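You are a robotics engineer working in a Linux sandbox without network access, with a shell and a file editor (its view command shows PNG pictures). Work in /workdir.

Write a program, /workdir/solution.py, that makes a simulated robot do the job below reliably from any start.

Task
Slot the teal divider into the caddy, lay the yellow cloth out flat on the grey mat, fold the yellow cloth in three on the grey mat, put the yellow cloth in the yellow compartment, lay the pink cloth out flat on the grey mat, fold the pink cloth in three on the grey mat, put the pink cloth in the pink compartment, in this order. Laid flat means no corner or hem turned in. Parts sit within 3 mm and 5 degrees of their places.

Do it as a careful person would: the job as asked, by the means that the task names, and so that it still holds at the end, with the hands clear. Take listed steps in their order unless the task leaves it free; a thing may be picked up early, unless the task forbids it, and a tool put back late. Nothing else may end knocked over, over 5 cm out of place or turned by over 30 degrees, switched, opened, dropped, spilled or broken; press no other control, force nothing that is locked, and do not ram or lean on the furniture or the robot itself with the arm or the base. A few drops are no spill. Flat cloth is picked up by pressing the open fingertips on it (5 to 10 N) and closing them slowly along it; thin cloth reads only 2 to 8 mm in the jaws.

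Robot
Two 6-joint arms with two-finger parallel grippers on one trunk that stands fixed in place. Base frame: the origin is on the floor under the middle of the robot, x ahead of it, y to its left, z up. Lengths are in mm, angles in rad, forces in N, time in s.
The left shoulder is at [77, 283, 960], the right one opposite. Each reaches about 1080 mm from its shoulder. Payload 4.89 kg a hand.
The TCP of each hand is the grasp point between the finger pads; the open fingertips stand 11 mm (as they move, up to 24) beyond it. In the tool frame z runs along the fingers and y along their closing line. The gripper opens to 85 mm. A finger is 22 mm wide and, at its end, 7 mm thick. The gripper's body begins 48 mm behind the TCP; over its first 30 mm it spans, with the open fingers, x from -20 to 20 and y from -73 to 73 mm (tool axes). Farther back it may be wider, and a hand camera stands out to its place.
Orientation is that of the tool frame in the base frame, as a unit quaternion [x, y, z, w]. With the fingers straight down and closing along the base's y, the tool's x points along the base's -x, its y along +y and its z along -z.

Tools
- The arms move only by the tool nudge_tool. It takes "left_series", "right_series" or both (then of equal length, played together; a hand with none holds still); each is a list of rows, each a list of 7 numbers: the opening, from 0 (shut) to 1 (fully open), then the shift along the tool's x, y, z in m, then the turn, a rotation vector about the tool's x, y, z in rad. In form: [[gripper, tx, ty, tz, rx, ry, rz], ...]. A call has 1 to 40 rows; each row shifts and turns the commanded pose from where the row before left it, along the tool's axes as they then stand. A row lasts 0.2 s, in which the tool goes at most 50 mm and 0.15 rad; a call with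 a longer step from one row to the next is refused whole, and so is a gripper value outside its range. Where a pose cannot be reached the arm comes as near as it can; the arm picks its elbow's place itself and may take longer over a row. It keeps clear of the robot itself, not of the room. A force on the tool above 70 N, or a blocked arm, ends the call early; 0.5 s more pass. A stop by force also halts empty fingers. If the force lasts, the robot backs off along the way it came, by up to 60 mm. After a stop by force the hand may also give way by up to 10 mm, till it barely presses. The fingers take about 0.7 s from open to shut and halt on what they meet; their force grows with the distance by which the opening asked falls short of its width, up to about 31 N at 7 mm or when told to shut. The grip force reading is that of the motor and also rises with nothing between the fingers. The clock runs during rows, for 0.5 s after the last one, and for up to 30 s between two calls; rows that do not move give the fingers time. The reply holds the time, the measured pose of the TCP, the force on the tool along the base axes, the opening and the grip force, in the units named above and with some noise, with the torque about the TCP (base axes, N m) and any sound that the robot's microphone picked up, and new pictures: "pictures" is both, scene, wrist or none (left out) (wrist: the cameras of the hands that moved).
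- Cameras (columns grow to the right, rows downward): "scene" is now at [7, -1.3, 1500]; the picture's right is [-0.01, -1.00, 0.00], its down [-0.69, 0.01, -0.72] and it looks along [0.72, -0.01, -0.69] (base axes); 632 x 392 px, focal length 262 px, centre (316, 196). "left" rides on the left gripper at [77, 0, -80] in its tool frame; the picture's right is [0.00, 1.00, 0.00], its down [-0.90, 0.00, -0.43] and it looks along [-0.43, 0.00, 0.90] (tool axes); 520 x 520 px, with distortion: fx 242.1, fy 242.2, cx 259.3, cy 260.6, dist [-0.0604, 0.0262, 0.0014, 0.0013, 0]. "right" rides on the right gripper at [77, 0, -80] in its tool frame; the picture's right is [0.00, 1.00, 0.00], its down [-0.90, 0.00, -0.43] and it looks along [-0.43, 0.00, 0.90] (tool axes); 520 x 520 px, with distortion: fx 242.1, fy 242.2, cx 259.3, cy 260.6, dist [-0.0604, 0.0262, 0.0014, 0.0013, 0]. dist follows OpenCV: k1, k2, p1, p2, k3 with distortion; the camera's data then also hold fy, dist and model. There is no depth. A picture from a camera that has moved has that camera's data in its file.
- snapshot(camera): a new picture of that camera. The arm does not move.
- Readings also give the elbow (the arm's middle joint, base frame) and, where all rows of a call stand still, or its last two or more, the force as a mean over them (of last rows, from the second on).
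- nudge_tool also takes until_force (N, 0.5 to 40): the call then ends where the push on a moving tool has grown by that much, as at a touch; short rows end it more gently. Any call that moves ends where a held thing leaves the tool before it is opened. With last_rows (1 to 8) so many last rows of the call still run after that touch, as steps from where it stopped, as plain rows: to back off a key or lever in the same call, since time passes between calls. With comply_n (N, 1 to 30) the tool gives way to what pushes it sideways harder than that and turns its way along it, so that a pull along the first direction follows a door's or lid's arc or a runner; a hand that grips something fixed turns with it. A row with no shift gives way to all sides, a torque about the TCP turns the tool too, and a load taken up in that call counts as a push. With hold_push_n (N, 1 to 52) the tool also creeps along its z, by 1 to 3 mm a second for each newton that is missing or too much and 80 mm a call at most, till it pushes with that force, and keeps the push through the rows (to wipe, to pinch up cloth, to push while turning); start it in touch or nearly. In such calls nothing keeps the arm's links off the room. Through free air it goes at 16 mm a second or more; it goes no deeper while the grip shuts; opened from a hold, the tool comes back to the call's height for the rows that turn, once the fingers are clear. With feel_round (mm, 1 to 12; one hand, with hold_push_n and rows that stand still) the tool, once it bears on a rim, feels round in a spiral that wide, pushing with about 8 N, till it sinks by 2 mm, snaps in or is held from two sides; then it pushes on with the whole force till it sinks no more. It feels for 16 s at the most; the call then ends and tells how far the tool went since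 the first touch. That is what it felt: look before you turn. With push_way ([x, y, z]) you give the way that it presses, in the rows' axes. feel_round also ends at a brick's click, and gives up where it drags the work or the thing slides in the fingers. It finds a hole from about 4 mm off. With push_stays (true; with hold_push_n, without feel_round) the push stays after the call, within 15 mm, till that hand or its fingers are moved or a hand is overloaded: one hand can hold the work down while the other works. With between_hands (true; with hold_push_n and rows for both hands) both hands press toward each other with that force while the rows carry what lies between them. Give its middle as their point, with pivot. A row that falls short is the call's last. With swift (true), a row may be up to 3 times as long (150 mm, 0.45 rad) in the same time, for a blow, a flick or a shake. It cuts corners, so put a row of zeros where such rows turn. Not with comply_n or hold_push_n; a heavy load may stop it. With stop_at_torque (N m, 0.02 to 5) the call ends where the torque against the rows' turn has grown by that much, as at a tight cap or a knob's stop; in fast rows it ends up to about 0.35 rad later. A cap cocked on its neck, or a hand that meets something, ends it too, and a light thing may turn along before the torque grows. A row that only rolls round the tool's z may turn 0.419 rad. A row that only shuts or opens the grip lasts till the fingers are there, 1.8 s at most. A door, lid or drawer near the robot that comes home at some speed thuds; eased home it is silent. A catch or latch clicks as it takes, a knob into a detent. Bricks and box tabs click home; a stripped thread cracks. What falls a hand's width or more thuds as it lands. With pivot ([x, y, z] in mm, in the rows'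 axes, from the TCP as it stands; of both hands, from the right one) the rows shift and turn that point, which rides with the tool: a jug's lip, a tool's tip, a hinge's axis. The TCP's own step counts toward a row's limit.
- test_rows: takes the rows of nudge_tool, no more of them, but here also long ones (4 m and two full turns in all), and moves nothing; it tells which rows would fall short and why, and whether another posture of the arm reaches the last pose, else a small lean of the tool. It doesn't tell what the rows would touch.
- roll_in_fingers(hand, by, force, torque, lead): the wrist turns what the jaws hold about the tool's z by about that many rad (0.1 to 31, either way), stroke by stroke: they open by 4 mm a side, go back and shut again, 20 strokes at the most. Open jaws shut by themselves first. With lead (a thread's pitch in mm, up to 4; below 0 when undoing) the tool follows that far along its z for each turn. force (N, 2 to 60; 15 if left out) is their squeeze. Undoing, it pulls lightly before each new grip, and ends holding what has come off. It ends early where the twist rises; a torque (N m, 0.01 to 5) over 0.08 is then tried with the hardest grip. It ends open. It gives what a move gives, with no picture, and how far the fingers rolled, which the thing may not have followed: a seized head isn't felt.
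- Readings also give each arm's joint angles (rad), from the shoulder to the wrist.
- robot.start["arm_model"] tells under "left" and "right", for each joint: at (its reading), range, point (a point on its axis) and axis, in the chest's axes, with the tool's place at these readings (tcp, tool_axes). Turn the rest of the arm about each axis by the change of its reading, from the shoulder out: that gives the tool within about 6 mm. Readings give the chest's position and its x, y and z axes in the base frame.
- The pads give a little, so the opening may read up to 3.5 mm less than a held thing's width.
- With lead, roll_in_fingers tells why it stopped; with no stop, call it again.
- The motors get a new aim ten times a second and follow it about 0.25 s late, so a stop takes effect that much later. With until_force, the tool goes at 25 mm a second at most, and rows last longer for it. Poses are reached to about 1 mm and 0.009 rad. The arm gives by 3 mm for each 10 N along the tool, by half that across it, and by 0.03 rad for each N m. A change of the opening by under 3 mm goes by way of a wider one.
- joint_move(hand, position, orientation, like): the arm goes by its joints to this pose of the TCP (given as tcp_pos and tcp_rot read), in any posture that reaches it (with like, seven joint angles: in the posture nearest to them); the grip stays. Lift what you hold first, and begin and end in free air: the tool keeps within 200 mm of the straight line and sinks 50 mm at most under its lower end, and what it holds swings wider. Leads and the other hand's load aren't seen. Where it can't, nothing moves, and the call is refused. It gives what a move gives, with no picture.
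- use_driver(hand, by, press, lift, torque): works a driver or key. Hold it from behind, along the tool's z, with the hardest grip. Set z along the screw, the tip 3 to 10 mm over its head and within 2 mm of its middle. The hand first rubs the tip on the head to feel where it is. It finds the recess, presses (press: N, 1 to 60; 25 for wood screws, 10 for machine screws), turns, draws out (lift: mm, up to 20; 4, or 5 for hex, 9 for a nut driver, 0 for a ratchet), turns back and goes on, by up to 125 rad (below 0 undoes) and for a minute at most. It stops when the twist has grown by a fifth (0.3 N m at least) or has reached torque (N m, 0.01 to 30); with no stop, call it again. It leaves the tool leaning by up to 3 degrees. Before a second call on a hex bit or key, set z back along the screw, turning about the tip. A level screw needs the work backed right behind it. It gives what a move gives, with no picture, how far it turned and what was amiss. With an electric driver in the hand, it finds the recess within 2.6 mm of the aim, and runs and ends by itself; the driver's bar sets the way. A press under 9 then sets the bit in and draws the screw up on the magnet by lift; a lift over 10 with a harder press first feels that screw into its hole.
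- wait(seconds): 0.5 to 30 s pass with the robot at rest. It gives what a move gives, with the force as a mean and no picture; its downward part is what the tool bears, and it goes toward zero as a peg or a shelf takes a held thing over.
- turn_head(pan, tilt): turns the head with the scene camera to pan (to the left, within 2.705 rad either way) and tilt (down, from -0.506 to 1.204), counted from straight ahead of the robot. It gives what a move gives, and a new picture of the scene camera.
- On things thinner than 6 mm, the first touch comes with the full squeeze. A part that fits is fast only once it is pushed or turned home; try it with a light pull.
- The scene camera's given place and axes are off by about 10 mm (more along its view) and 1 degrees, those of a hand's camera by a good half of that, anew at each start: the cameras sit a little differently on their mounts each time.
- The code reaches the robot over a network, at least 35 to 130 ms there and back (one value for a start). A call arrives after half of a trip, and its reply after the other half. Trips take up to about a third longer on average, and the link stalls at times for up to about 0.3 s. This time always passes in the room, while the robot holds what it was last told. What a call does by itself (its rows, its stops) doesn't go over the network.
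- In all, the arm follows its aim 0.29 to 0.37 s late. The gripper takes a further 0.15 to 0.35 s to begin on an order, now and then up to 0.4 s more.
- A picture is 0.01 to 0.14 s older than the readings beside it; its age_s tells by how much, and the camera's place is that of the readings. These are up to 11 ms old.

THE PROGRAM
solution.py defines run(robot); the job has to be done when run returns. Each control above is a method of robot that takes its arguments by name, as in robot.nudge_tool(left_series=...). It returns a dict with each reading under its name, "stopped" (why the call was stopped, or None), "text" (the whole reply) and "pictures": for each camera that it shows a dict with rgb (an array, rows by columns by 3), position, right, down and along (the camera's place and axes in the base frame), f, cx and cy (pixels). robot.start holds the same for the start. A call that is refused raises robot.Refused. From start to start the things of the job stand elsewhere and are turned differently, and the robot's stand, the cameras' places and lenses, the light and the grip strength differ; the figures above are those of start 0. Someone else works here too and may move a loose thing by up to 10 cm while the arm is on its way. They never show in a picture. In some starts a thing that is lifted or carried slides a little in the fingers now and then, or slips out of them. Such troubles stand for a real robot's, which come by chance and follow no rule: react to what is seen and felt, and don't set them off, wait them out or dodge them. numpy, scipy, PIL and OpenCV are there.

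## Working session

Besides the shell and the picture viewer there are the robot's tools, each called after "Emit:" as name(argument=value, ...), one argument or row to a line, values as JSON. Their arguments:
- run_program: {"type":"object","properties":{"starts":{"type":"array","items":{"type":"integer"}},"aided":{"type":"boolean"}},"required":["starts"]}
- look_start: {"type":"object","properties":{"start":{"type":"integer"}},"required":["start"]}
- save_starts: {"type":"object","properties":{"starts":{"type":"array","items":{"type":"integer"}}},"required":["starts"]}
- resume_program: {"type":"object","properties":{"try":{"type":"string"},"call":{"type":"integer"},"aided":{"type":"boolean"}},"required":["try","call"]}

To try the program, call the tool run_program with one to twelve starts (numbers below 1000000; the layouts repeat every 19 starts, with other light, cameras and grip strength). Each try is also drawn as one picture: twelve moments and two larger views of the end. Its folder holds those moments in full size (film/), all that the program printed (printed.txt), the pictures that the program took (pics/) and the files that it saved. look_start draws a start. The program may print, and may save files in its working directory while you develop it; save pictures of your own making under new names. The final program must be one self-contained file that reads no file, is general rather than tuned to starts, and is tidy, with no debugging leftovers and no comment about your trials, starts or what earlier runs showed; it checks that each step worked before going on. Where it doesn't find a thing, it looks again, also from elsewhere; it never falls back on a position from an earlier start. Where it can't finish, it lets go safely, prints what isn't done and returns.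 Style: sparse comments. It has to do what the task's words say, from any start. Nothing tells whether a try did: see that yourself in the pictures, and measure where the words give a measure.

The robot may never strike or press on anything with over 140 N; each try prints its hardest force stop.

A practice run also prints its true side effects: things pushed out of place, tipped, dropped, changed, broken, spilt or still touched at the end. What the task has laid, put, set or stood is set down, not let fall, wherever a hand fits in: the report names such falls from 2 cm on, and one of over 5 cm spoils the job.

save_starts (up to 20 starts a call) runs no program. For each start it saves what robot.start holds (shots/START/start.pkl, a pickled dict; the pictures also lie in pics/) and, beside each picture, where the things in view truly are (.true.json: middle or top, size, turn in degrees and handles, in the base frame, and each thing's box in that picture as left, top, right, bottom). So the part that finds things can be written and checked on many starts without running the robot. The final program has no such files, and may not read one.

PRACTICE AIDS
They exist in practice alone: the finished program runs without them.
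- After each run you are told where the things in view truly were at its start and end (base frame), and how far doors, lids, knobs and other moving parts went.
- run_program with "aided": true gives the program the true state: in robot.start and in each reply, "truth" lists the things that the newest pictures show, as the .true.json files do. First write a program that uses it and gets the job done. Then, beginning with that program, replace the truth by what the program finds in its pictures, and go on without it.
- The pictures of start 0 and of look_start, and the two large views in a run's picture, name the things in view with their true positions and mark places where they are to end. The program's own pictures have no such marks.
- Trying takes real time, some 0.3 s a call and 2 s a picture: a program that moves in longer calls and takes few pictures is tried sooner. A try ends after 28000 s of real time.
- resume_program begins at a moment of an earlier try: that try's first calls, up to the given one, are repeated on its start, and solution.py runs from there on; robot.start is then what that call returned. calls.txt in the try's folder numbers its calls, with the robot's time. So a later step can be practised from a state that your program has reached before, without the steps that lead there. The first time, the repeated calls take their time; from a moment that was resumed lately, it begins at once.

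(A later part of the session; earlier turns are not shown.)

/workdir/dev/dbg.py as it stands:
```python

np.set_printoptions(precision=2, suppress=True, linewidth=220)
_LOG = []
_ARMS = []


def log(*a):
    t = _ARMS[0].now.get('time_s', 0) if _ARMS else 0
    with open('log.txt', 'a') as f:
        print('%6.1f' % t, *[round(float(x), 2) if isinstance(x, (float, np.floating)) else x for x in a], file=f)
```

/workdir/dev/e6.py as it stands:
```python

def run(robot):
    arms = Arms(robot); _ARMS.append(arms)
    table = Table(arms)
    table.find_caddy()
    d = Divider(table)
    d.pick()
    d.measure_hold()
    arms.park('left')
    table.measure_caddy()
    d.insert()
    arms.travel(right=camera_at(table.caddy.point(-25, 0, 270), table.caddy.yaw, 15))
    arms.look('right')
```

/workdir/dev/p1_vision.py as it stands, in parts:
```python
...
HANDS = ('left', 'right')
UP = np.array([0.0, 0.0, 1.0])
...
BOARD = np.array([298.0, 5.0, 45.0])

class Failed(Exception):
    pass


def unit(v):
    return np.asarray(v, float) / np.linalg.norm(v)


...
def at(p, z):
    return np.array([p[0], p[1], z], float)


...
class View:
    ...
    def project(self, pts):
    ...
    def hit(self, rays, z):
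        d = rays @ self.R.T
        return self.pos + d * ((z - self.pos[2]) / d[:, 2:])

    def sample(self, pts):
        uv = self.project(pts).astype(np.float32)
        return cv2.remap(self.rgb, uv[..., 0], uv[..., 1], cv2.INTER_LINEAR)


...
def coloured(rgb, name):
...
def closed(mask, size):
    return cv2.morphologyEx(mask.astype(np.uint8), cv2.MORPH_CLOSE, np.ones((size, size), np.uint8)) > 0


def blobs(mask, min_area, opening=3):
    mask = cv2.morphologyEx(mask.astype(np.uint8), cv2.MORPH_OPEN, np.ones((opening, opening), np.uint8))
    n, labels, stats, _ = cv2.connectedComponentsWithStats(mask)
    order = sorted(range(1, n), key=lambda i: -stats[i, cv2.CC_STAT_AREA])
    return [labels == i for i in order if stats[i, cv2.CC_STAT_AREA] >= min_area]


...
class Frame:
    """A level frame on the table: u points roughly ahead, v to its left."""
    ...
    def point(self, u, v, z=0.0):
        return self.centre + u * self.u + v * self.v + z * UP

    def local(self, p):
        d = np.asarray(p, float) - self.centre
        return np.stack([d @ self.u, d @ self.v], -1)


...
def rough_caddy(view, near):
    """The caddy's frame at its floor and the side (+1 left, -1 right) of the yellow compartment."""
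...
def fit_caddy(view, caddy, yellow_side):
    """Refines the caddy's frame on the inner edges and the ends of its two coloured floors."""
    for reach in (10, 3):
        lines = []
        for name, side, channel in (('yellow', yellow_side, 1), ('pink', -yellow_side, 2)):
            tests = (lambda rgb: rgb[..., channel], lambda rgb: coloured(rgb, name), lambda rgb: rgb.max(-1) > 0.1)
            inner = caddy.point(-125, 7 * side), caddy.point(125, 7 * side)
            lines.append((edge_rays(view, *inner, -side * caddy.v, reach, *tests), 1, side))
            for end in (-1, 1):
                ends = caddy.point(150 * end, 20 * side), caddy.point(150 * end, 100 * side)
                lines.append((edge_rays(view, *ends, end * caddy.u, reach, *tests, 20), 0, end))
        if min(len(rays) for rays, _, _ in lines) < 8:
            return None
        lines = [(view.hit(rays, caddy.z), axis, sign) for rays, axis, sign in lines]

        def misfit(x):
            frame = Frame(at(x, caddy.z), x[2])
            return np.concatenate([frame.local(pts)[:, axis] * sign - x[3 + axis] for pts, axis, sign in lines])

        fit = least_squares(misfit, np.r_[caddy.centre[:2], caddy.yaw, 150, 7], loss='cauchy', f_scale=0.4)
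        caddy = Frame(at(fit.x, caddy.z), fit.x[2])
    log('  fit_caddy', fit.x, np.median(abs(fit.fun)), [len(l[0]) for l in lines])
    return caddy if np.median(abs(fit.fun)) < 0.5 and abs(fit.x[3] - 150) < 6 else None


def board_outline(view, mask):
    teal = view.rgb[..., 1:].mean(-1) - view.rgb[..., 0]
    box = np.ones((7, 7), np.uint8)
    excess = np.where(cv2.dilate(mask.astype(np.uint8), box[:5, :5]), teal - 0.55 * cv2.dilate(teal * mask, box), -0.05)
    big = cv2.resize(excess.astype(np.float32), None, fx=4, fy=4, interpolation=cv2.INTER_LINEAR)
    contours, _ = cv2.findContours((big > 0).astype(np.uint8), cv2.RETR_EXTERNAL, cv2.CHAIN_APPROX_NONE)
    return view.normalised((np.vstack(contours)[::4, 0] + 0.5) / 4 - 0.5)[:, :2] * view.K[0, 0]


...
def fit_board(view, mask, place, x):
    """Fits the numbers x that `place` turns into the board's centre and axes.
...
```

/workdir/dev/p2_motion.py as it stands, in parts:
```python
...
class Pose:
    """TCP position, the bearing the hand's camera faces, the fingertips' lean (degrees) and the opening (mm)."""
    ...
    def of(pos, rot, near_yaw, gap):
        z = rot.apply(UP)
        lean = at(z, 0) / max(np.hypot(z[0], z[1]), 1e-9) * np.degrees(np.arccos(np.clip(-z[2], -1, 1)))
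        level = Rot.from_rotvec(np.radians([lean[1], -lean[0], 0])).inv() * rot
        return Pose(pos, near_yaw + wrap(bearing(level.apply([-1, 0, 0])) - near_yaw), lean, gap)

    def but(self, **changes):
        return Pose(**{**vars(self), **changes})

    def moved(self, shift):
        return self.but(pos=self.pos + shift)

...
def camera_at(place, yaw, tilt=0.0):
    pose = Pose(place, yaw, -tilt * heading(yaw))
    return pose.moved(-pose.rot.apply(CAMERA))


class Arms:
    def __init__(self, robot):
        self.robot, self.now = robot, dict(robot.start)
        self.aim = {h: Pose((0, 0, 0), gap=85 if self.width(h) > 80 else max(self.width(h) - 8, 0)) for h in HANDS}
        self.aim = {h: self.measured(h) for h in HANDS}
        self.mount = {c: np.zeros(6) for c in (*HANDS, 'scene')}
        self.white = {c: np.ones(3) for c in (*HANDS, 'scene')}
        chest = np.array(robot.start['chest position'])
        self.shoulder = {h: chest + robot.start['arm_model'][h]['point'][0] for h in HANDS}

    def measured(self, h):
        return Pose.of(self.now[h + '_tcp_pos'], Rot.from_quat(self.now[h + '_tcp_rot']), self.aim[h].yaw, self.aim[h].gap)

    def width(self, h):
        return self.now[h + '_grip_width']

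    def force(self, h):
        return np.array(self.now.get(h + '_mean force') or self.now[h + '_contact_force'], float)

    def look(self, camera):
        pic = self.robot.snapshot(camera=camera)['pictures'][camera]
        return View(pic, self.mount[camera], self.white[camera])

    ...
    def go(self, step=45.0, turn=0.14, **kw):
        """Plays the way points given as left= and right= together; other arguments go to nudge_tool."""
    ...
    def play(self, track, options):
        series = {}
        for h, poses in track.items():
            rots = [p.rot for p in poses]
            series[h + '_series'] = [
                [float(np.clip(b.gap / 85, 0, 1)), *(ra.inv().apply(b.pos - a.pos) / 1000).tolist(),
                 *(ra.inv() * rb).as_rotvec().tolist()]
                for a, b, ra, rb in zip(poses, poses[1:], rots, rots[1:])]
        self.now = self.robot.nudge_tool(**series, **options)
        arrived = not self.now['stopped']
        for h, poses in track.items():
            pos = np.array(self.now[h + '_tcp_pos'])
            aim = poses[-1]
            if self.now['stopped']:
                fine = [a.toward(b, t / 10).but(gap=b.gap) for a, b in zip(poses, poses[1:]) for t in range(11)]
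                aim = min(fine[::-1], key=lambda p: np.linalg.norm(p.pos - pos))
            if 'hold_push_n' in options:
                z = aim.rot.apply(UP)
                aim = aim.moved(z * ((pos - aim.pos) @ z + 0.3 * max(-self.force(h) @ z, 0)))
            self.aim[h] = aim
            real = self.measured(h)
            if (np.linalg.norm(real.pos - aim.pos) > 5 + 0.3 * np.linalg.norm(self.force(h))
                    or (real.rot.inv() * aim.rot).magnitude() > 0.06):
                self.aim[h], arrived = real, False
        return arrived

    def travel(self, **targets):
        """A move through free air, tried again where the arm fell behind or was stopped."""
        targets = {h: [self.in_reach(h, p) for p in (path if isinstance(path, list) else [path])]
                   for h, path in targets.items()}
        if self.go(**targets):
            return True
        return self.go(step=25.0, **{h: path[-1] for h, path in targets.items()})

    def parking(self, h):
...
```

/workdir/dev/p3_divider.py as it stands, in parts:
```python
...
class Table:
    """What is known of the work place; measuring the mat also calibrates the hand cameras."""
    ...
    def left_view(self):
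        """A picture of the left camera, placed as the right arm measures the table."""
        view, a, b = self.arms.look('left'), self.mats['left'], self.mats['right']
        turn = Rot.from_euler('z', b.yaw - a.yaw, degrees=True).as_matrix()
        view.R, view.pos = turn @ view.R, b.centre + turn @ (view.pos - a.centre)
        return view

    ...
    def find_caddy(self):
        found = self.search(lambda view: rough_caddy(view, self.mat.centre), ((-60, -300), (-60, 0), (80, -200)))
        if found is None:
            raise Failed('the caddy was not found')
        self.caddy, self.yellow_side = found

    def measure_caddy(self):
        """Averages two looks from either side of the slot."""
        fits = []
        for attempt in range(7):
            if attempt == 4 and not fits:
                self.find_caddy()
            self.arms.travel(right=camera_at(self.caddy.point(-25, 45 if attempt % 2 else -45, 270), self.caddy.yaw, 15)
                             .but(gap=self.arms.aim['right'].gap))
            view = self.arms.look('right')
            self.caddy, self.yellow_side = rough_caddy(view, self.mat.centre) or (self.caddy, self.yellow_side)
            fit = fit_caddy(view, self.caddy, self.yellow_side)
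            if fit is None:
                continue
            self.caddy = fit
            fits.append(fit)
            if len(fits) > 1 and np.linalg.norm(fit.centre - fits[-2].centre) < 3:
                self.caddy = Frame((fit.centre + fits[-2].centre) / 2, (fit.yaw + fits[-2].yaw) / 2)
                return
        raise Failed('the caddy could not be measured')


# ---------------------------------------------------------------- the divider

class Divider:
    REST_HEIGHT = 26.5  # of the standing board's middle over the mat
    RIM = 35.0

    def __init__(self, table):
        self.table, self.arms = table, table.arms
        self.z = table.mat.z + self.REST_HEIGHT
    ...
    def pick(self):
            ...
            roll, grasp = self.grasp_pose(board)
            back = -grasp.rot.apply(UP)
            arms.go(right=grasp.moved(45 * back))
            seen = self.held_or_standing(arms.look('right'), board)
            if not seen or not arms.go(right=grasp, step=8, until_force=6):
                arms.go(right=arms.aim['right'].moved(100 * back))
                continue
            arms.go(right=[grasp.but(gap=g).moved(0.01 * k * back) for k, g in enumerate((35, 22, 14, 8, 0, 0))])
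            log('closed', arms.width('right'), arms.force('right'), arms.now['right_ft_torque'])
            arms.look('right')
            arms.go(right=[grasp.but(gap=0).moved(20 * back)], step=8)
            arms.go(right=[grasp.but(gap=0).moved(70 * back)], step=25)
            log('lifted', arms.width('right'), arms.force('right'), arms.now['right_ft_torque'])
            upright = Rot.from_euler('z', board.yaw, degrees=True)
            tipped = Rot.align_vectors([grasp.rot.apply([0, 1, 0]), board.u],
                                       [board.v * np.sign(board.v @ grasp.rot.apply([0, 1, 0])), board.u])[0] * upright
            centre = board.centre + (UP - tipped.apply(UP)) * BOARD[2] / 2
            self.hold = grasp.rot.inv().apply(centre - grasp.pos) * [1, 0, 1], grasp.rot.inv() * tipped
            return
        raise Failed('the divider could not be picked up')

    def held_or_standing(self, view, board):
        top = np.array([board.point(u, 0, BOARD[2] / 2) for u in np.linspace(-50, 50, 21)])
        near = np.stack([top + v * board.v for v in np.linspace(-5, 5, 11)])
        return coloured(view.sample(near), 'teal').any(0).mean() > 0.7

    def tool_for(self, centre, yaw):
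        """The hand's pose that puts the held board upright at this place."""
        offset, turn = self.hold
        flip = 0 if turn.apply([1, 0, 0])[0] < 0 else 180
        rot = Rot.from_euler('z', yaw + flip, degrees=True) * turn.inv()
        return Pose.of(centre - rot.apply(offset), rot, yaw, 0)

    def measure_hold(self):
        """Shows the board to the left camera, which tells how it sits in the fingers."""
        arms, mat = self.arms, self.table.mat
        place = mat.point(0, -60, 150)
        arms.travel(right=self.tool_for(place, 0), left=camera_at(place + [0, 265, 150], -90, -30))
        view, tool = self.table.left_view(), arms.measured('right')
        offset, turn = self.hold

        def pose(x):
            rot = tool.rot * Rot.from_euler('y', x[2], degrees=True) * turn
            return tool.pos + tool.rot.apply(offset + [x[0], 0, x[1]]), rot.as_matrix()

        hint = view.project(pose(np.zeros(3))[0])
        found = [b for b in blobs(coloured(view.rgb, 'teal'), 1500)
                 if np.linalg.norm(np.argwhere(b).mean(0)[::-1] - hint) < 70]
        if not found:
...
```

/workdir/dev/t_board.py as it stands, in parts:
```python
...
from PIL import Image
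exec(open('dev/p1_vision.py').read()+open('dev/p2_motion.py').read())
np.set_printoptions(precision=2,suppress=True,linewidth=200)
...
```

View /workdir/v/a.png

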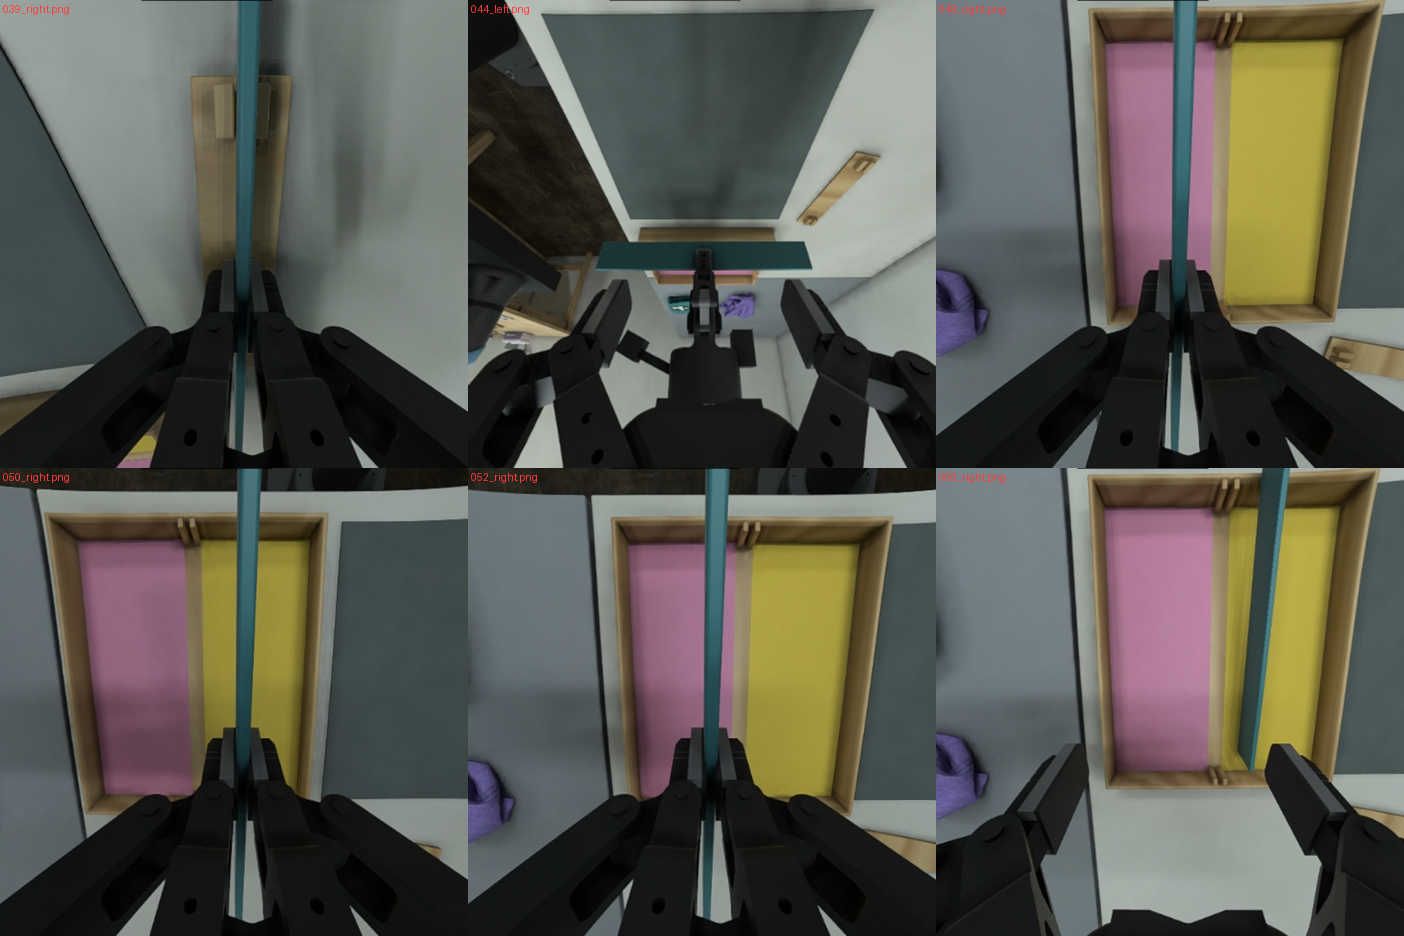

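```bash
cd /workdir && python3 - <<'EOF'
import re
p=open('dev/p1_vision.py').read()
old=p[p.index("        if min(len(rays) for rays, _, _ in lines) < 8:"):p.index("def board_outline")]
new='''        lines = [(view.hit(rays, caddy.z), axis, sign) for rays, axis, sign in lines if len(rays) >= 8]
        if not any(axis == 0 for _, axis, _ in lines) or sum(axis for _, axis, _ in lines) < 2:
            return None

        def misfit(x):
            frame = Frame(at(x, caddy.z), x[2])
            return np.concatenate([[0.3 * (x[3] - 149)]] + [frame.local(pts)[:, axis] * sign - x[3 + axis]
                                                            for pts, axis, sign in lines])

        fit = least_squares(misfit, np.r_[caddy.centre[:2], caddy.yaw, 149, 8], loss='cauchy', f_scale=0.4)
        caddy = Frame(at(fit.x, caddy.z), fit.x[2])
    log('  fit_caddy', fit.x, np.median(abs(fit.fun)), [len(l[0]) for l in lines])
    return caddy if np.median(abs(fit.fun)) < 0.5 and abs(fit.x[3] - 149) < 6 and abs(fit.x[4] - 8.5) < 2 else None


'''
p=p.replace(old,new)
p=p.replace('''class Failed(Exception):
    pass
''','''class Failed(Exception):
    pass


class Slipped(Exception):
    pass
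''')
open('dev/p1_vision.py','w').write(p)

p=open('dev/p2_motion.py').read()
p=p.replace('''        self.mount = {c: np.zeros(6)''','''        self.holding = {h: None for h in HANDS}  # the least width at which a hand still holds its load
        self.mount = {c: np.zeros(6)''')
p=p.replace('''        series = {}
        for h, poses in track.items():
            rots''','''        series = {}
        track = {h: [p.but(gap=0) for p in poses] if self.holding[h] is not None else poses for h, poses in track.items()}
        for h, poses in track.items():
            rots''')
p=p.replace('''                self.aim[h], arrived = real, False
        return arrived
''','''                self.aim[h], arrived = real, False
        if self.now['stopped']:
            log('   stopped:', self.now['stopped'])
        lost = [h for h in track if self.holding[h] is not None and self.width(h) < self.holding[h]]
        if lost:
            log('   LOST', lost, [self.width(h) for h in lost], self.now['text'][:300])
            for h in lost:
                self.holding[h] = None
            raise Slipped
        return arrived
''')
open('dev/p2_motion.py','w').write(p)

p=open('dev/p3_divider.py').read()
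a=p.index("    def measure_caddy(self):"); b=p.index("# ---------------------------------------------------------------- the divider")
p=p[:a]+'''    def measure_caddy(self):
        """Averages two looks from either side of the slot."""
        fits = []
        for attempt in range(7):
            if self.caddy is None or (attempt == 4 and not fits):
                self.find_caddy()
            place = self.caddy.point(-25, 40 if attempt % 2 else -40, 270 + 30 * (attempt // 2))
            self.arms.travel(right=camera_at(place, self.caddy.yaw, 12))
            view = self.arms.look('right')
            self.caddy, self.yellow_side = rough_caddy(view, self.mat.centre) or (self.caddy, self.yellow_side)
            fit = fit_caddy(view, self.caddy, self.yellow_side)
            if fit is None:
                continue
            self.caddy = fit
            fits.append(fit)
            if len(fits) > 1 and np.linalg.norm(fit.centre - fits[-2].centre) < 3:
                self.caddy = Frame((fit.centre + fits[-2].centre) / 2, (fit.yaw + fits[-2].yaw) / 2)
                return
        raise Failed('the caddy could not be measured')

    def caddy_unmoved(self):
        fit = fit_caddy(self.arms.look('right'), self.caddy, self.yellow_side)
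        if fit is None:
            return False
        off = self.caddy.local(fit.centre)
        return abs(off[0]) < 4 and abs(off[1]) < 1.5 and abs(fit.yaw - self.caddy.yaw) < 0.5


'''+p[b:]
a=p.index("            log('closed'"); 
p=p[:a]+'''            log('closed', arms.width('right'), arms.force('right'), arms.now['right_ft_torque'])
            if not 2 < arms.width('right') < 8:
                arms.go(right=[grasp, grasp.moved(100 * back)])
                continue
            arms.holding['right'] = 1.5
            arms.go(right=grasp.moved(20 * back), step=8)
            arms.go(right=grasp.moved(60 * back + (1 - back[2]) * 60 * UP), step=25)
            upright = Rot.from_euler('z', board.yaw, degrees=True)
            tipped = Rot.align_vectors([grasp.rot.apply([0, 1, 0]), board.u],
                                       [board.v * np.sign(board.v @ grasp.rot.apply([0, 1, 0])), board.u])[0] * upright
            centre = board.centre + (UP - tipped.apply(UP)) * BOARD[2] / 2
            self.hold = grasp.rot.inv().apply(centre - grasp.pos) * [1, 0, 1], grasp.rot.inv() * tipped
            return
        raise Failed('the divider could not be picked up')

    def held_or_standing(self, view, board):
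        top = np.array([board.point(u, 0, BOARD[2] / 2) for u in np.linspace(-50, 50, 21)])
        near = np.stack([top + v * board.v for v in np.linspace(-5, 5, 11)])
        return coloured(view.sample(near), 'teal').any(0).mean() > 0.7

    def tool_for(self, centre, yaw):
        """The hand's pose that puts the held board upright at this place."""
        offset, turn = self.hold
        flip = 0 if turn.apply([1, 0, 0])[0] < 0 else 180
        rot = Rot.from_euler('z', yaw + flip, degrees=True) * turn.inv()
        return Pose.of(centre - rot.apply(offset), rot, yaw, 0)

    def hover(self):
        """Brings the board next to the slot and makes sure that the caddy is still there."""
        for _ in range(3):
            caddy = self.table.caddy
            self.arms.travel(right=self.tool_for(caddy.point(0, 25, self.RIM + 50), caddy.yaw))
            if self.table.caddy_unmoved():
                return
            self.table.measure_caddy()

    def measure_hold(self):
        """The left camera tells how the board sits in the fingers."""
        arms, caddy = self.arms, self.table.caddy
        for attempt in range(3):
            place = caddy.point(0, 280 + 30 * attempt, 250)
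            arms.travel(left=camera_at(place, caddy.yaw - 90, -15))
            view, tool = self.table.left_view(), arms.measured('right')
            offset, turn = self.hold

            def pose(x):
                rot = tool.rot * Rot.from_euler('y', x[2], degrees=True) * turn
                return tool.pos + tool.rot.apply(offset + [x[0], 0, x[1]]), rot.as_matrix()

            hint = view.project(pose(np.zeros(3))[0])
            found = [b for b in blobs(closed(coloured(view.rgb, 'teal'), 3), 1200)
                     if np.linalg.norm(np.argwhere(b).mean(0)[::-1] - hint) < 50]
            if not found:
                continue
            x, whole = fit_board(view, found[0], pose, np.zeros(3))
            finger = finger_across(view, tool, x[2])
            log('hold', offset, x, whole, finger)
            if finger is not None:
                self.hold = offset + [x[0] - finger, 0, x[1]], Rot.from_euler('y', x[2], degrees=True) * turn
                return
        raise Failed('the held divider could not be measured')

    def enter(self):
        """Lowers the board between the ribs; an end that catches is set a little aside for the next try."""
        arms, caddy = self.arms, self.table.caddy
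        aside, tries, slide = (0, 1.3, -1.3, 2.6, -2.6), [0, 0], 0.0
        for _ in range(14):
            near, far = (aside[k % 5] for k in tries)
            seat = self.tool_for(caddy.point(slide, (near + far) / 2, BOARD[2] / 2),
                                 caddy.yaw + np.degrees((far - near) / BOARD[0]))
            arms.go(right=[seat.moved(UP * (self.RIM + 30)), seat.moved(UP * (self.RIM + 16))], step=15)
            real, aim = arms.measured('right'), arms.aim['right']
            log('over', real.pos - aim.pos, real.yaw - aim.yaw, real.lean - aim.lean)
            seat = seat.but(pos=seat.pos + at(aim.pos - real.pos, 0), yaw=seat.yaw + aim.yaw - real.yaw)
            arms.go(right=seat.moved(UP * (self.RIM + 4)))
            rest = np.array(arms.now['right_ft_torque'])
            real, aim = arms.measured('right'), arms.aim['right']
            log('over', real.pos - aim.pos, real.yaw - aim.yaw, real.lean - aim.lean)
            if arms.go(right=seat.moved(UP * (self.RIM - 12)), step=1.6, until_force=2.5):
                return seat
            twist = (arms.now['right_ft_torque'] - rest) @ caddy.v
            log('caught', tries, slide, arms.measured('right').pos - seat.pos, arms.force('right'), twist)
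            caught = [k for k, sign in enumerate((1, -1)) if sign * twist > -0.1]
            for k in caught:
                tries[k] += 1
            if len(caught) == 1 and tries[caught[0]] % 5 == 0:
                slide += 2.5 if caught == [0] else -2.5
        return None

    def press_home(self, seat):
        arms = self.arms
        arms.go(right=seat.moved(4 * UP), step=5, until_force=8)
        arms.go(right=seat.moved(-12 * UP), step=1.5, until_force=12)
        real = arms.measured('right')
        log('down', real.pos - seat.pos, real.yaw - seat.yaw, real.lean - seat.lean, arms.force('right'), arms.now['right_ft_torque'])
        arms.holding['right'] = None
        free = real.but(gap=30)
        arms.go(right=free)
        arms.go(right=free.moved(70 * UP))

    def slot_in(self):
        self.table.measure_caddy()
        self.pick()
        self.hover()
        self.measure_hold()
        seat = self.enter()
        if seat is not None:
            self.press_home(seat)
'''
open('dev/p3_divider.py','w').write(p)

open('dev/p1_vision.py','a').write('''

def finger_across(view, tool, _):
    """Where along the tool's x the dark finger crosses the held board in this view."""
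    s = np.arange(-30, 30.01, 0.25)
    face = 3.0 * np.sign((view.pos - tool.pos) @ tool.rot.apply([0, 1, 0]))
    lines = np.array([tool.pos + tool.rot.apply(np.c_[s, np.full_like(s, face), np.full_like(s, z)]) for z in (8, 11, 14)])
    rgb = view.sample(lines).mean(0)
    teal = rgb[:, 1:].mean(1) - rgb[:, 0]
    level = min(np.median(teal[:30]), np.median(teal[-30:]))
    dark = np.clip(2 - 3 * teal / max(level, 1e-3), 0, 1)
    return float(dark @ s / dark.sum()) if level > 0.03 and 16 < dark.sum() * 0.25 < 32 else None
''')
open('dev/e6.py','w').write('''
def run(robot):
    arms = Arms(robot); _ARMS.append(arms)
    table = Table(arms)
    d = Divider(table)
    try:
        d.slot_in()
    except Slipped:
        log('SLIPPED')
        arms.look('scene')
    arms.travel(right=camera_at(table.caddy.point(-25, 60, 270), table.caddy.yaw, 12))
    arms.look('right')
''')
EOF
cat > build.sh <<'EOF'
#!/bin/bash
cd /workdir; cat dev/p1_vision.py dev/p2_motion.py dev/p3_divider.py $(ls dev/p4_cloth.py 2>/dev/null) dev/dbg.py dev/$1.py > solution.py; python3 -m py_compile solution.py && wc -l solution.py
EOF
chmod +x build.sh; ./build.sh e6
```

```text
814 solution.py
```

Emit:
run_program(
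  starts=[0,1,2,3,4,5,6,12],
)

```text
start 0: the program ran to its end; ended at 134 s after 102 calls; force stops 0; side effects: caddy divider is still touched; picture: runs/008_start0/film.png
truly, at the start (base frame, mm): caddy divider middle [1021.0, -112.0, 768.0], turned -69.0 degrees; yellow cloth middle [703.0, 300.0, 756.0]; grey mat top [760.0, -25.0, 742.0], turned -90.0 degrees; yellow compartment top [765.0, -285.0, 745.0], turned -90.0 degrees; pink cloth middle [877.0, 318.0, 757.0]; pink compartment top [765.0, -415.0, 745.0], turned -90.0 degrees; tin middle [715.0, 470.0, 749.0], turned -78.0 degrees; wash tub middle [792.0, 311.0, 757.0], turned -85.0 degrees; ring cutter middle [815.0, 470.0, 750.0], turned -90.0 degrees; pink box right front ear middle [689.0, 568.0, 741.0], turned to -0.0 degrees (shut 90.0, open 0.0); pink box right side middle [791.0, 568.0, 741.0], turned to 0.0 degrees (shut 90.0, open 0.0); cloth caddy middle [765.0, -350.0, 760.0], turned -90.0 degrees; pink box right back ear middle [893.0, 568.0, 741.0], turned to 0.0 degrees (shut 90.0, open 0.0)
truly, at the end (base frame, mm): caddy divider middle [791.0, -290.0, 888.0], turned 0.0 degrees; grey mat top [760.0, -25.0, 742.0], turned -90.0 degrees; yellow compartment top [765.0, -285.0, 745.0], turned -90.0 degrees; pink cloth middle [877.0, 318.0, 757.0]; pink compartment top [765.0, -415.0, 745.0], turned -90.0 degrees; cloth caddy middle [765.0, -350.0, 760.0], turned -90.0 degrees; divider rest middle [1034.0, -108.0, 749.0], turned -69.0 degrees
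truly, parts that move: pink box right front ear turns from 90 (shut) to 0 (open) degrees: -0 at the start, -0 to -0 on the way, -0 at the end; pink box right side turns from 90 (shut) to 0 (open) degrees: 0 at the start, 0 to 0 on the way, 0 at the end; pink box right back ear turns from 90 (shut) to 0 (open) degrees: 0 at the start, 0 to 0 on the way, 0 at the end; pink box inner wall turns from 90 (shut) to 0 (open) degrees: -0 at the start, -0 to -0 on the way, -0 at the end; pink box wall top turns from 90 (shut) to 0 (open) degrees: -0 at the start, -0 to -0 on the way, -0 at the end; pink box front wall turns from 90 (shut) to 0 (open) degrees: -0 at the start, -0 to -0 on the way, -0 at the end

start 1: the program ran to its end; ended at 138 s after 102 calls; force stops 0; side effects: caddy divider is still touched; picture: runs/008_start1/film.png
truly, at the start (base frame, mm): caddy divider middle [904.0, -158.0, 768.0], turned -101.0 degrees; yellow cloth middle [596.0, 238.0, 756.0]; grey mat top [660.0, -75.0, 742.0], turned -90.0 degrees; yellow compartment top [665.0, -335.0, 745.0], turned -90.0 degrees; pink cloth middle [769.0, 218.0, 757.0]; pink compartment top [665.0, -465.0, 745.0], turned -90.0 degrees; cloth caddy middle [665.0, -400.0, 760.0], turned -90.0 degrees; wash tub middle [685.0, 230.0, 757.0], turned -97.0 degrees; tin middle [615.0, 420.0, 749.0], turned -78.0 degrees; ring cutter middle [715.0, 420.0, 750.0], turned -90.0 degrees; pink box right front ear middle [589.0, 518.0, 741.0], turned to -0.0 degrees (shut 90.0, open 0.0); pink box right side middle [691.0, 518.0, 741.0], turned to 0.0 degrees (shut 90.0, open 0.0); pink box right back ear middle [793.0, 518.0, 741.0], turned to 0.0 degrees (shut 90.0, open 0.0)
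truly, at the end (base frame, mm): caddy divider middle [696.0, -339.0, 901.0], turned 0.0 degrees; grey mat top [660.0, -75.0, 742.0], turned -90.0 degrees; yellow compartment top [665.0, -335.0, 745.0], turned -90.0 degrees; pink cloth middle [769.0, 218.0, 757.0]; pink compartment top [665.0, -465.0, 745.0], turned -90.0 degrees; cloth caddy middle [665.0, -400.0, 760.0], turned -90.0 degrees; divider rest middle [905.0, -158.0, 749.0], turned -102.0 degrees
truly, parts that move: pink box right front ear turns from 90 (shut) to 0 (open) degrees: -0 at the start, -0 to -0 on the way, -0 at the end; pink box right side turns from 90 (shut) to 0 (open) degrees: 0 at the start, 0 to 0 on the way, 0 at the end; pink box right back ear turns from 90 (shut) to 0 (open) degrees: 0 at the start, 0 to 0 on the way, 0 at the end; pink box inner wall turns from 90 (shut) to 0 (open) degrees: -0 at the start, -0 to -0 on the way, -0 at the end; pink box wall top turns from 90 (shut) to 0 (open) degrees: -0 at the start, -0 to -0 on the way, -0 at the end; pink box front wall turns from 90 (shut) to 0 (open) degrees: -0 at the start, -0 to -0 on the way, -0 at the end

start 2: the program ran to its end; ended at 123 s after 92 calls; force stops 0; side effects: caddy divider is still touched; picture: runs/008_start2/film.png
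truly, at the start (base frame, mm): caddy divider middle [1006.0, -160.0, 768.0], turned -91.0 degrees; yellow cloth middle [709.0, 200.0, 756.0]; grey mat top [760.0, -125.0, 742.0], turned -90.0 degrees; yellow compartment top [765.0, -385.0, 745.0], turned -90.0 degrees; pink cloth middle [882.0, 183.0, 757.0]; pink compartment top [765.0, -515.0, 745.0], turned -90.0 degrees; cloth caddy middle [765.0, -450.0, 760.0], turned -90.0 degrees; wash tub middle [798.0, 194.0, 757.0], turned -96.0 degrees; tin middle [715.0, 370.0, 749.0], turned -78.0 degrees
truly, at the end (base frame, mm): caddy divider middle [809.0, -390.0, 902.0], turned 1.0 degrees; grey mat top [760.0, -125.0, 742.0], turned -90.0 degrees; yellow compartment top [765.0, -385.0, 745.0], turned -90.0 degrees; pink cloth middle [882.0, 183.0, 757.0]; pink compartment top [765.0, -515.0, 745.0], turned -90.0 degrees; cloth caddy middle [765.0, -450.0, 760.0], turned -90.0 degrees; divider rest middle [1013.0, -162.0, 749.0], turned -91.0 degrees
truly, parts that move: pink box inner wall turns from 90 (shut) to 0 (open) degrees: -0 at the start, -0 to -0 on the way, -0 at the end; pink box right front ear turns from 90 (shut) to 0 (open) degrees: -0 at the start, -0 to -0 on the way, -0 at the end; pink box wall top turns from 90 (shut) to 0 (open) degrees: -0 at the start, -0 to -0 on the way, -0 at the end; pink box front wall turns from 90 (shut) to 0 (open) degrees: -0 at the start, -0 to -0 on the way, -0 at the end; pink box right side turns from 90 (shut) to 0 (open) degrees: 0 at the start, 0 to 0 on the way, 0 at the end

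start 3: the program ran to its end; ended at 120 s after 86 calls; force stops 0; side effects: caddy divider is still touched; picture: runs/008_start3/film.png
truly, at the start (base frame, mm): caddy divider middle [925.0, 15.0, 768.0], turned -93.0 degrees; yellow cloth middle [708.0, 301.0, 756.0]; grey mat top [710.0, 25.0, 742.0], turned -90.0 degrees; yellow compartment top [715.0, -235.0, 745.0], turned -90.0 degrees; pink cloth middle [883.0, 308.0, 757.0]; pink compartment top [715.0, -365.0, 745.0], turned -90.0 degrees; cloth caddy middle [715.0, -300.0, 760.0], turned -90.0 degrees; wash tub middle [797.0, 307.0, 757.0], turned -89.0 degrees; tin middle [665.0, 520.0, 749.0], turned -78.0 degrees; ring cutter middle [765.0, 520.0, 750.0], turned -90.0 degrees; pink box right front ear middle [639.0, 618.0, 741.0], turned to -0.0 degrees (shut 90.0, open 0.0)
truly, at the end (base frame, mm): caddy divider middle [755.0, -243.0, 901.0], turned 0.0 degrees; grey mat top [710.0, 25.0, 742.0], turned -90.0 degrees; yellow compartment top [715.0, -235.0, 745.0], turned -90.0 degrees; pink cloth middle [883.0, 308.0, 757.0]; pink compartment top [715.0, -365.0, 745.0], turned -90.0 degrees; cloth caddy middle [715.0, -300.0, 760.0], turned -90.0 degrees; divider rest middle [925.0, 15.0, 749.0], turned -93.0 degrees
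truly, parts that move: pink box right front ear turns from 90 (shut) to 0 (open) degrees: -0 at the start, -0 to -0 on the way, -0 at the end; pink box inner wall turns from 90 (shut) to 0 (open) degrees: -0 at the start, -0 to -0 on the way, -0 at the end; pink box right side turns from 90 (shut) to 0 (open) degrees: 0 at the start, 0 to 0 on the way, 0 at the end; pink box wall top turns from 90 (shut) to 0 (open) degrees: -0 at the start, -0 to -0 on the way, -0 at the end

start 4: the program crashed; ended at 96 s after 61 calls; force stops 0; side effects: none; picture: runs/008_start4/film.png
truly, at the start (base frame, mm): caddy divider middle [845.0, -176.0, 768.0], turned -98.0 degrees; yellow cloth middle [555.0, 252.0, 756.0]; grey mat top [610.0, -75.0, 742.0], turned -90.0 degrees; yellow compartment top [615.0, -335.0, 745.0], turned -90.0 degrees; pink cloth middle [729.0, 261.0, 757.0]; pink compartment top [615.0, -465.0, 745.0], turned -90.0 degrees; wash tub middle [644.0, 258.0, 757.0], turned -88.0 degrees; ring cutter middle [665.0, 420.0, 750.0], turned -90.0 degrees; tin middle [565.0, 420.0, 749.0], turned -78.0 degrees; pink box right side middle [641.0, 518.0, 741.0], turned to 0.0 degrees (shut 90.0, open 0.0); pink box right back ear middle [743.0, 518.0, 741.0], turned to 0.0 degrees (shut 90.0, open 0.0); cloth caddy middle [615.0, -400.0, 760.0], turned -90.0 degrees; pink box right front ear middle [539.0, 518.0, 741.0], turned to -0.0 degrees (shut 90.0, open 0.0); pink box right lid wing middle [843.0, 529.0, 741.0], turned to 0.0 degrees (shut 90.0, open 0.0); divider rest middle [845.0, -176.0, 749.0], turned -98.0 degrees; pink box middle [641.0, 630.0, 741.0], turned -90.0 degrees
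truly, at the end (base frame, mm): caddy divider middle [845.0, -176.0, 768.0], turned -98.0 degrees; yellow cloth middle [555.0, 252.0, 756.0]; grey mat top [610.0, -75.0, 742.0], turned -90.0 degrees; yellow compartment top [615.0, -335.0, 745.0], turned -90.0 degrees; pink cloth middle [729.0, 261.0, 757.0]; pink compartment top [615.0, -465.0, 745.0], turned -90.0 degrees; tin middle [565.0, 420.0, 749.0], turned -78.0 degrees; pink box right front ear middle [539.0, 518.0, 741.0], turned to -0.0 degrees (shut 90.0, open 0.0); cloth caddy middle [615.0, -400.0, 760.0], turned -90.0 degrees; ring cutter middle [665.0, 420.0, 750.0], turned -90.0 degrees; pink box right side middle [641.0, 518.0, 741.0], turned to 0.0 degrees (shut 90.0, open 0.0); pink box inner wall middle [483.0, 630.0, 741.0], turned to -0.0 degrees (shut 90.0, open 0.0); pink box wall top middle [511.0, 630.0, 741.0], turned to -0.0 degrees (shut 90.0, open 0.0); pink box front wall middle [540.0, 630.0, 741.0], turned to -0.0 degrees (shut 90.0, open 0.0); wash tub middle [644.0, 258.0, 757.0], turned -88.0 degrees; pink box middle [641.0, 630.0, 741.0], turned -90.0 degrees
truly, parts that move: pink box right side turns from 90 (shut) to 0 (open) degrees: 0 at the start, 0 to 0 on the way, 0 at the end; pink box right back ear turns from 90 (shut) to 0 (open) degrees: 0 at the start, 0 to 0 on the way, 0 at the end; pink box right front ear turns from 90 (shut) to 0 (open) degrees: -0 at the start, -0 to -0 on the way, -0 at the end; pink box right lid wing turns from 90 (shut) to 0 (open) degrees: 0 at the start, 0 to 0 on the way, 0 at the end; pink box inner wall turns from 90 (shut) to 0 (open) degrees: -0 at the start, -0 to -0 on the way, -0 at the end; pink box wall top turns from 90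 (shut) to 0 (open) degrees: -0 at the start, -0 to -0 on the way, -0 at the end; pink box front wall turns from 90 (shut) to 0 (open) degrees: -0 at the start, -0 to -0 on the way, -0 at the end
Traceback (most recent call last):
  File "solution.py", line 809, in run
    d.slot_in()
    ~~~~~~~~~^^
  File "solution.py", line 787, in slot_in
    self.pick()
    ~~~~~~~~~^^
  File "solution.py", line 698, in pick
    raise Failed('the divider could not be picked up')
<run_path>.Failed: the divider could not be picked up

start 5: the program crashed; ended at 72 s after 49 calls; force stops 0; side effects: caddy divider is still touched; picture: runs/008_start5/film.png
truly, at the start (base frame, mm): caddy divider middle [898.0, -115.0, 768.0], turned -71.0 degrees; yellow cloth middle [608.0, 331.0, 756.0]; grey mat top [660.0, 25.0, 742.0], turned -90.0 degrees; yellow compartment top [665.0, -235.0, 745.0], turned -90.0 degrees; pink cloth middle [781.0, 349.0, 757.0]; pink compartment top [665.0, -365.0, 745.0], turned -90.0 degrees; cloth caddy middle [665.0, -300.0, 760.0], turned -90.0 degrees; wash tub middle [696.0, 342.0, 757.0], turned -85.0 degrees; tin middle [615.0, 520.0, 749.0], turned -78.0 degrees; divider rest middle [898.0, -115.0, 749.0], turned -71.0 degrees
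truly, at the end (base frame, mm): caddy divider middle [663.0, -277.0, 830.0], turned 0.0 degrees; yellow cloth middle [608.0, 331.0, 756.0]; grey mat top [660.0, 25.0, 742.0], turned -90.0 degrees; yellow compartment top [665.0, -235.0, 745.0], turned -90.0 degrees; pink cloth middle [781.0, 349.0, 757.0]; pink compartment top [665.0, -365.0, 745.0], turned -90.0 degrees; cloth caddy middle [665.0, -300.0, 760.0], turned -90.0 degrees; divider rest middle [900.0, -114.0, 749.0], turned -71.0 degrees; wash tub middle [696.0, 342.0, 757.0], turned -85.0 degrees; folded teal t-shirt middle [596.0, -706.0, 770.0], turned -89.0 degrees
truly, parts that move: pink box right front ear turns from 90 (shut) to 0 (open) degrees: -0 at the start, -0 to -0 on the way, -0 at the end; pink box right side turns from 90 (shut) to 0 (open) degrees: 0 at the start, 0 to 0 on the way, 0 at the end; pink box inner wall turns from 90 (shut) to 0 (open) degrees: -0 at the start, -0 to -0 on the way, -0 at the end; pink box wall top turns from 90 (shut) to 0 (open) degrees: -0 at the start, -0 to -0 on the way, -0 at the end; pink box front wall turns from 90 (shut) to 0 (open) degrees: -0 at the start, -0 to -0 on the way, -0 at the end
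Traceback (most recent call last):
  File "solution.py", line 809, in run
    d.slot_in()
    ~~~~~~~~~^^
  File "solution.py", line 789, in slot_in
    self.measure_hold()
    ~~~~~~~~~~~~~~~~~^^
  File "solution.py", line 745, in measure_hold
    raise Failed('the held divider could not be measured')
<run_path>.Failed: the held divider could not be measured

start 6: the program crashed; ended at 70 s after 46 calls; force stops 0; side effects: caddy divider is still touched; picture: runs/008_start6/film.png
truly, at the start (base frame, mm): caddy divider middle [908.0, -57.0, 768.0], turned -78.0 degrees; yellow cloth middle [661.0, 314.0, 756.0]; grey mat top [660.0, -25.0, 742.0], turned -90.0 degrees; yellow compartment top [665.0, -285.0, 745.0], turned -90.0 degrees; pink cloth middle [831.0, 275.0, 757.0]; pink compartment top [665.0, -415.0, 745.0], turned -90.0 degrees; tin middle [615.0, 470.0, 749.0], turned -78.0 degrees; wash tub middle [748.0, 296.0, 757.0], turned -104.0 degrees; ring cutter middle [715.0, 470.0, 750.0], turned -90.0 degrees; cloth caddy middle [665.0, -350.0, 760.0], turned -90.0 degrees; pink box right side middle [691.0, 568.0, 741.0], turned to 0.0 degrees (shut 90.0, open 0.0); pink box right front ear middle [589.0, 568.0, 741.0], turned to -0.0 degrees (shut 90.0, open 0.0); pink box right back ear middle [793.0, 568.0, 741.0], turned to 0.0 degrees (shut 90.0, open 0.0)
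truly, at the end (base frame, mm): caddy divider middle [651.0, -326.0, 830.0], turned 0.0 degrees; yellow cloth middle [661.0, 314.0, 756.0]; grey mat top [660.0, -25.0, 742.0], turned -90.0 degrees; yellow compartment top [665.0, -285.0, 745.0], turned -90.0 degrees; pink cloth middle [831.0, 275.0, 757.0]; pink compartment top [665.0, -415.0, 745.0], turned -90.0 degrees; cloth caddy middle [665.0, -350.0, 760.0], turned -90.0 degrees; divider rest middle [908.0, -57.0, 749.0], turned -78.0 degrees; folded teal t-shirt middle [596.0, -756.0, 770.0], turned -89.0 degrees; wash tub middle [748.0, 296.0, 757.0], turned -104.0 degrees
truly, parts that move: pink box right side turns from 90 (shut) to 0 (open) degrees: 0 at the start, 0 to 0 on the way, 0 at the end; pink box right front ear turns from 90 (shut) to 0 (open) degrees: -0 at the start, -0 to -0 on the way, -0 at the end; pink box right back ear turns from 90 (shut) to 0 (open) degrees: 0 at the start, 0 to 0 on the way, 0 at the end; pink box inner wall turns from 90 (shut) to 0 (open) degrees: -0 at the start, -0 to -0 on the way, -0 at the end; pink box wall top turns from 90 (shut) to 0 (open) degrees: -0 at the start, -0 to -0 on the way, -0 at the end; pink box front wall turns from 90 (shut) to 0 (open) degrees: -0 at the start, -0 to -0 on the way, -0 at the end
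Traceback (most recent call last):
  File "solution.py", line 809, in run
    d.slot_in()
    ~~~~~~~~~^^
  File "solution.py", line 789, in slot_in
    self.measure_hold()
    ~~~~~~~~~~~~~~~~~^^
  File "solution.py", line 745, in measure_hold
    raise Failed('the held divider could not be measured')
<run_path>.Failed: the held divider could not be measured

start 12: the program ran to its end; ended at 92 s after 55 calls; force stops 0; side effects: none; picture: runs/008_start12/film.png
truly, at the start (base frame, mm): caddy divider middle [958.0, 84.0, 768.0], turned -84.0 degrees; yellow cloth middle [685.0, 377.0, 756.0]; grey mat top [710.0, 75.0, 742.0], turned -90.0 degrees; yellow compartment top [715.0, -185.0, 745.0], turned -90.0 degrees; pink cloth middle [859.0, 370.0, 757.0]; pink compartment top [715.0, -315.0, 745.0], turned -90.0 degrees; cloth caddy middle [715.0, -250.0, 760.0], turned -90.0 degrees; wash tub middle [774.0, 375.0, 757.0], turned -93.0 degrees; tin middle [665.0, 570.0, 749.0], turned -78.0 degrees; ring cutter middle [765.0, 570.0, 750.0], turned -90.0 degrees; pink box right front ear middle [639.0, 668.0, 741.0], turned to -0.0 degrees (shut 90.0, open 0.0)
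truly, at the end (base frame, mm): caddy divider middle [700.0, -250.0, 786.0], turned 0.0 degrees; yellow cloth middle [685.0, 377.0, 756.0]; grey mat top [710.0, 75.0, 742.0], turned -90.0 degrees; yellow compartment top [715.0, -185.0, 745.0], turned -90.0 degrees; pink cloth middle [859.0, 370.0, 757.0]; pink compartment top [715.0, -315.0, 745.0], turned -90.0 degrees; cloth caddy middle [715.0, -250.0, 760.0], turned -90.0 degrees; divider rest middle [968.0, 81.0, 749.0], turned -84.0 degrees; wash tub middle [774.0, 375.0, 757.0], turned -93.0 degrees
truly, parts that move: pink box right front ear turns from 90 (shut) to 0 (open) degrees: -0 at the start, -0 to -0 on the way, -0 at the end
```

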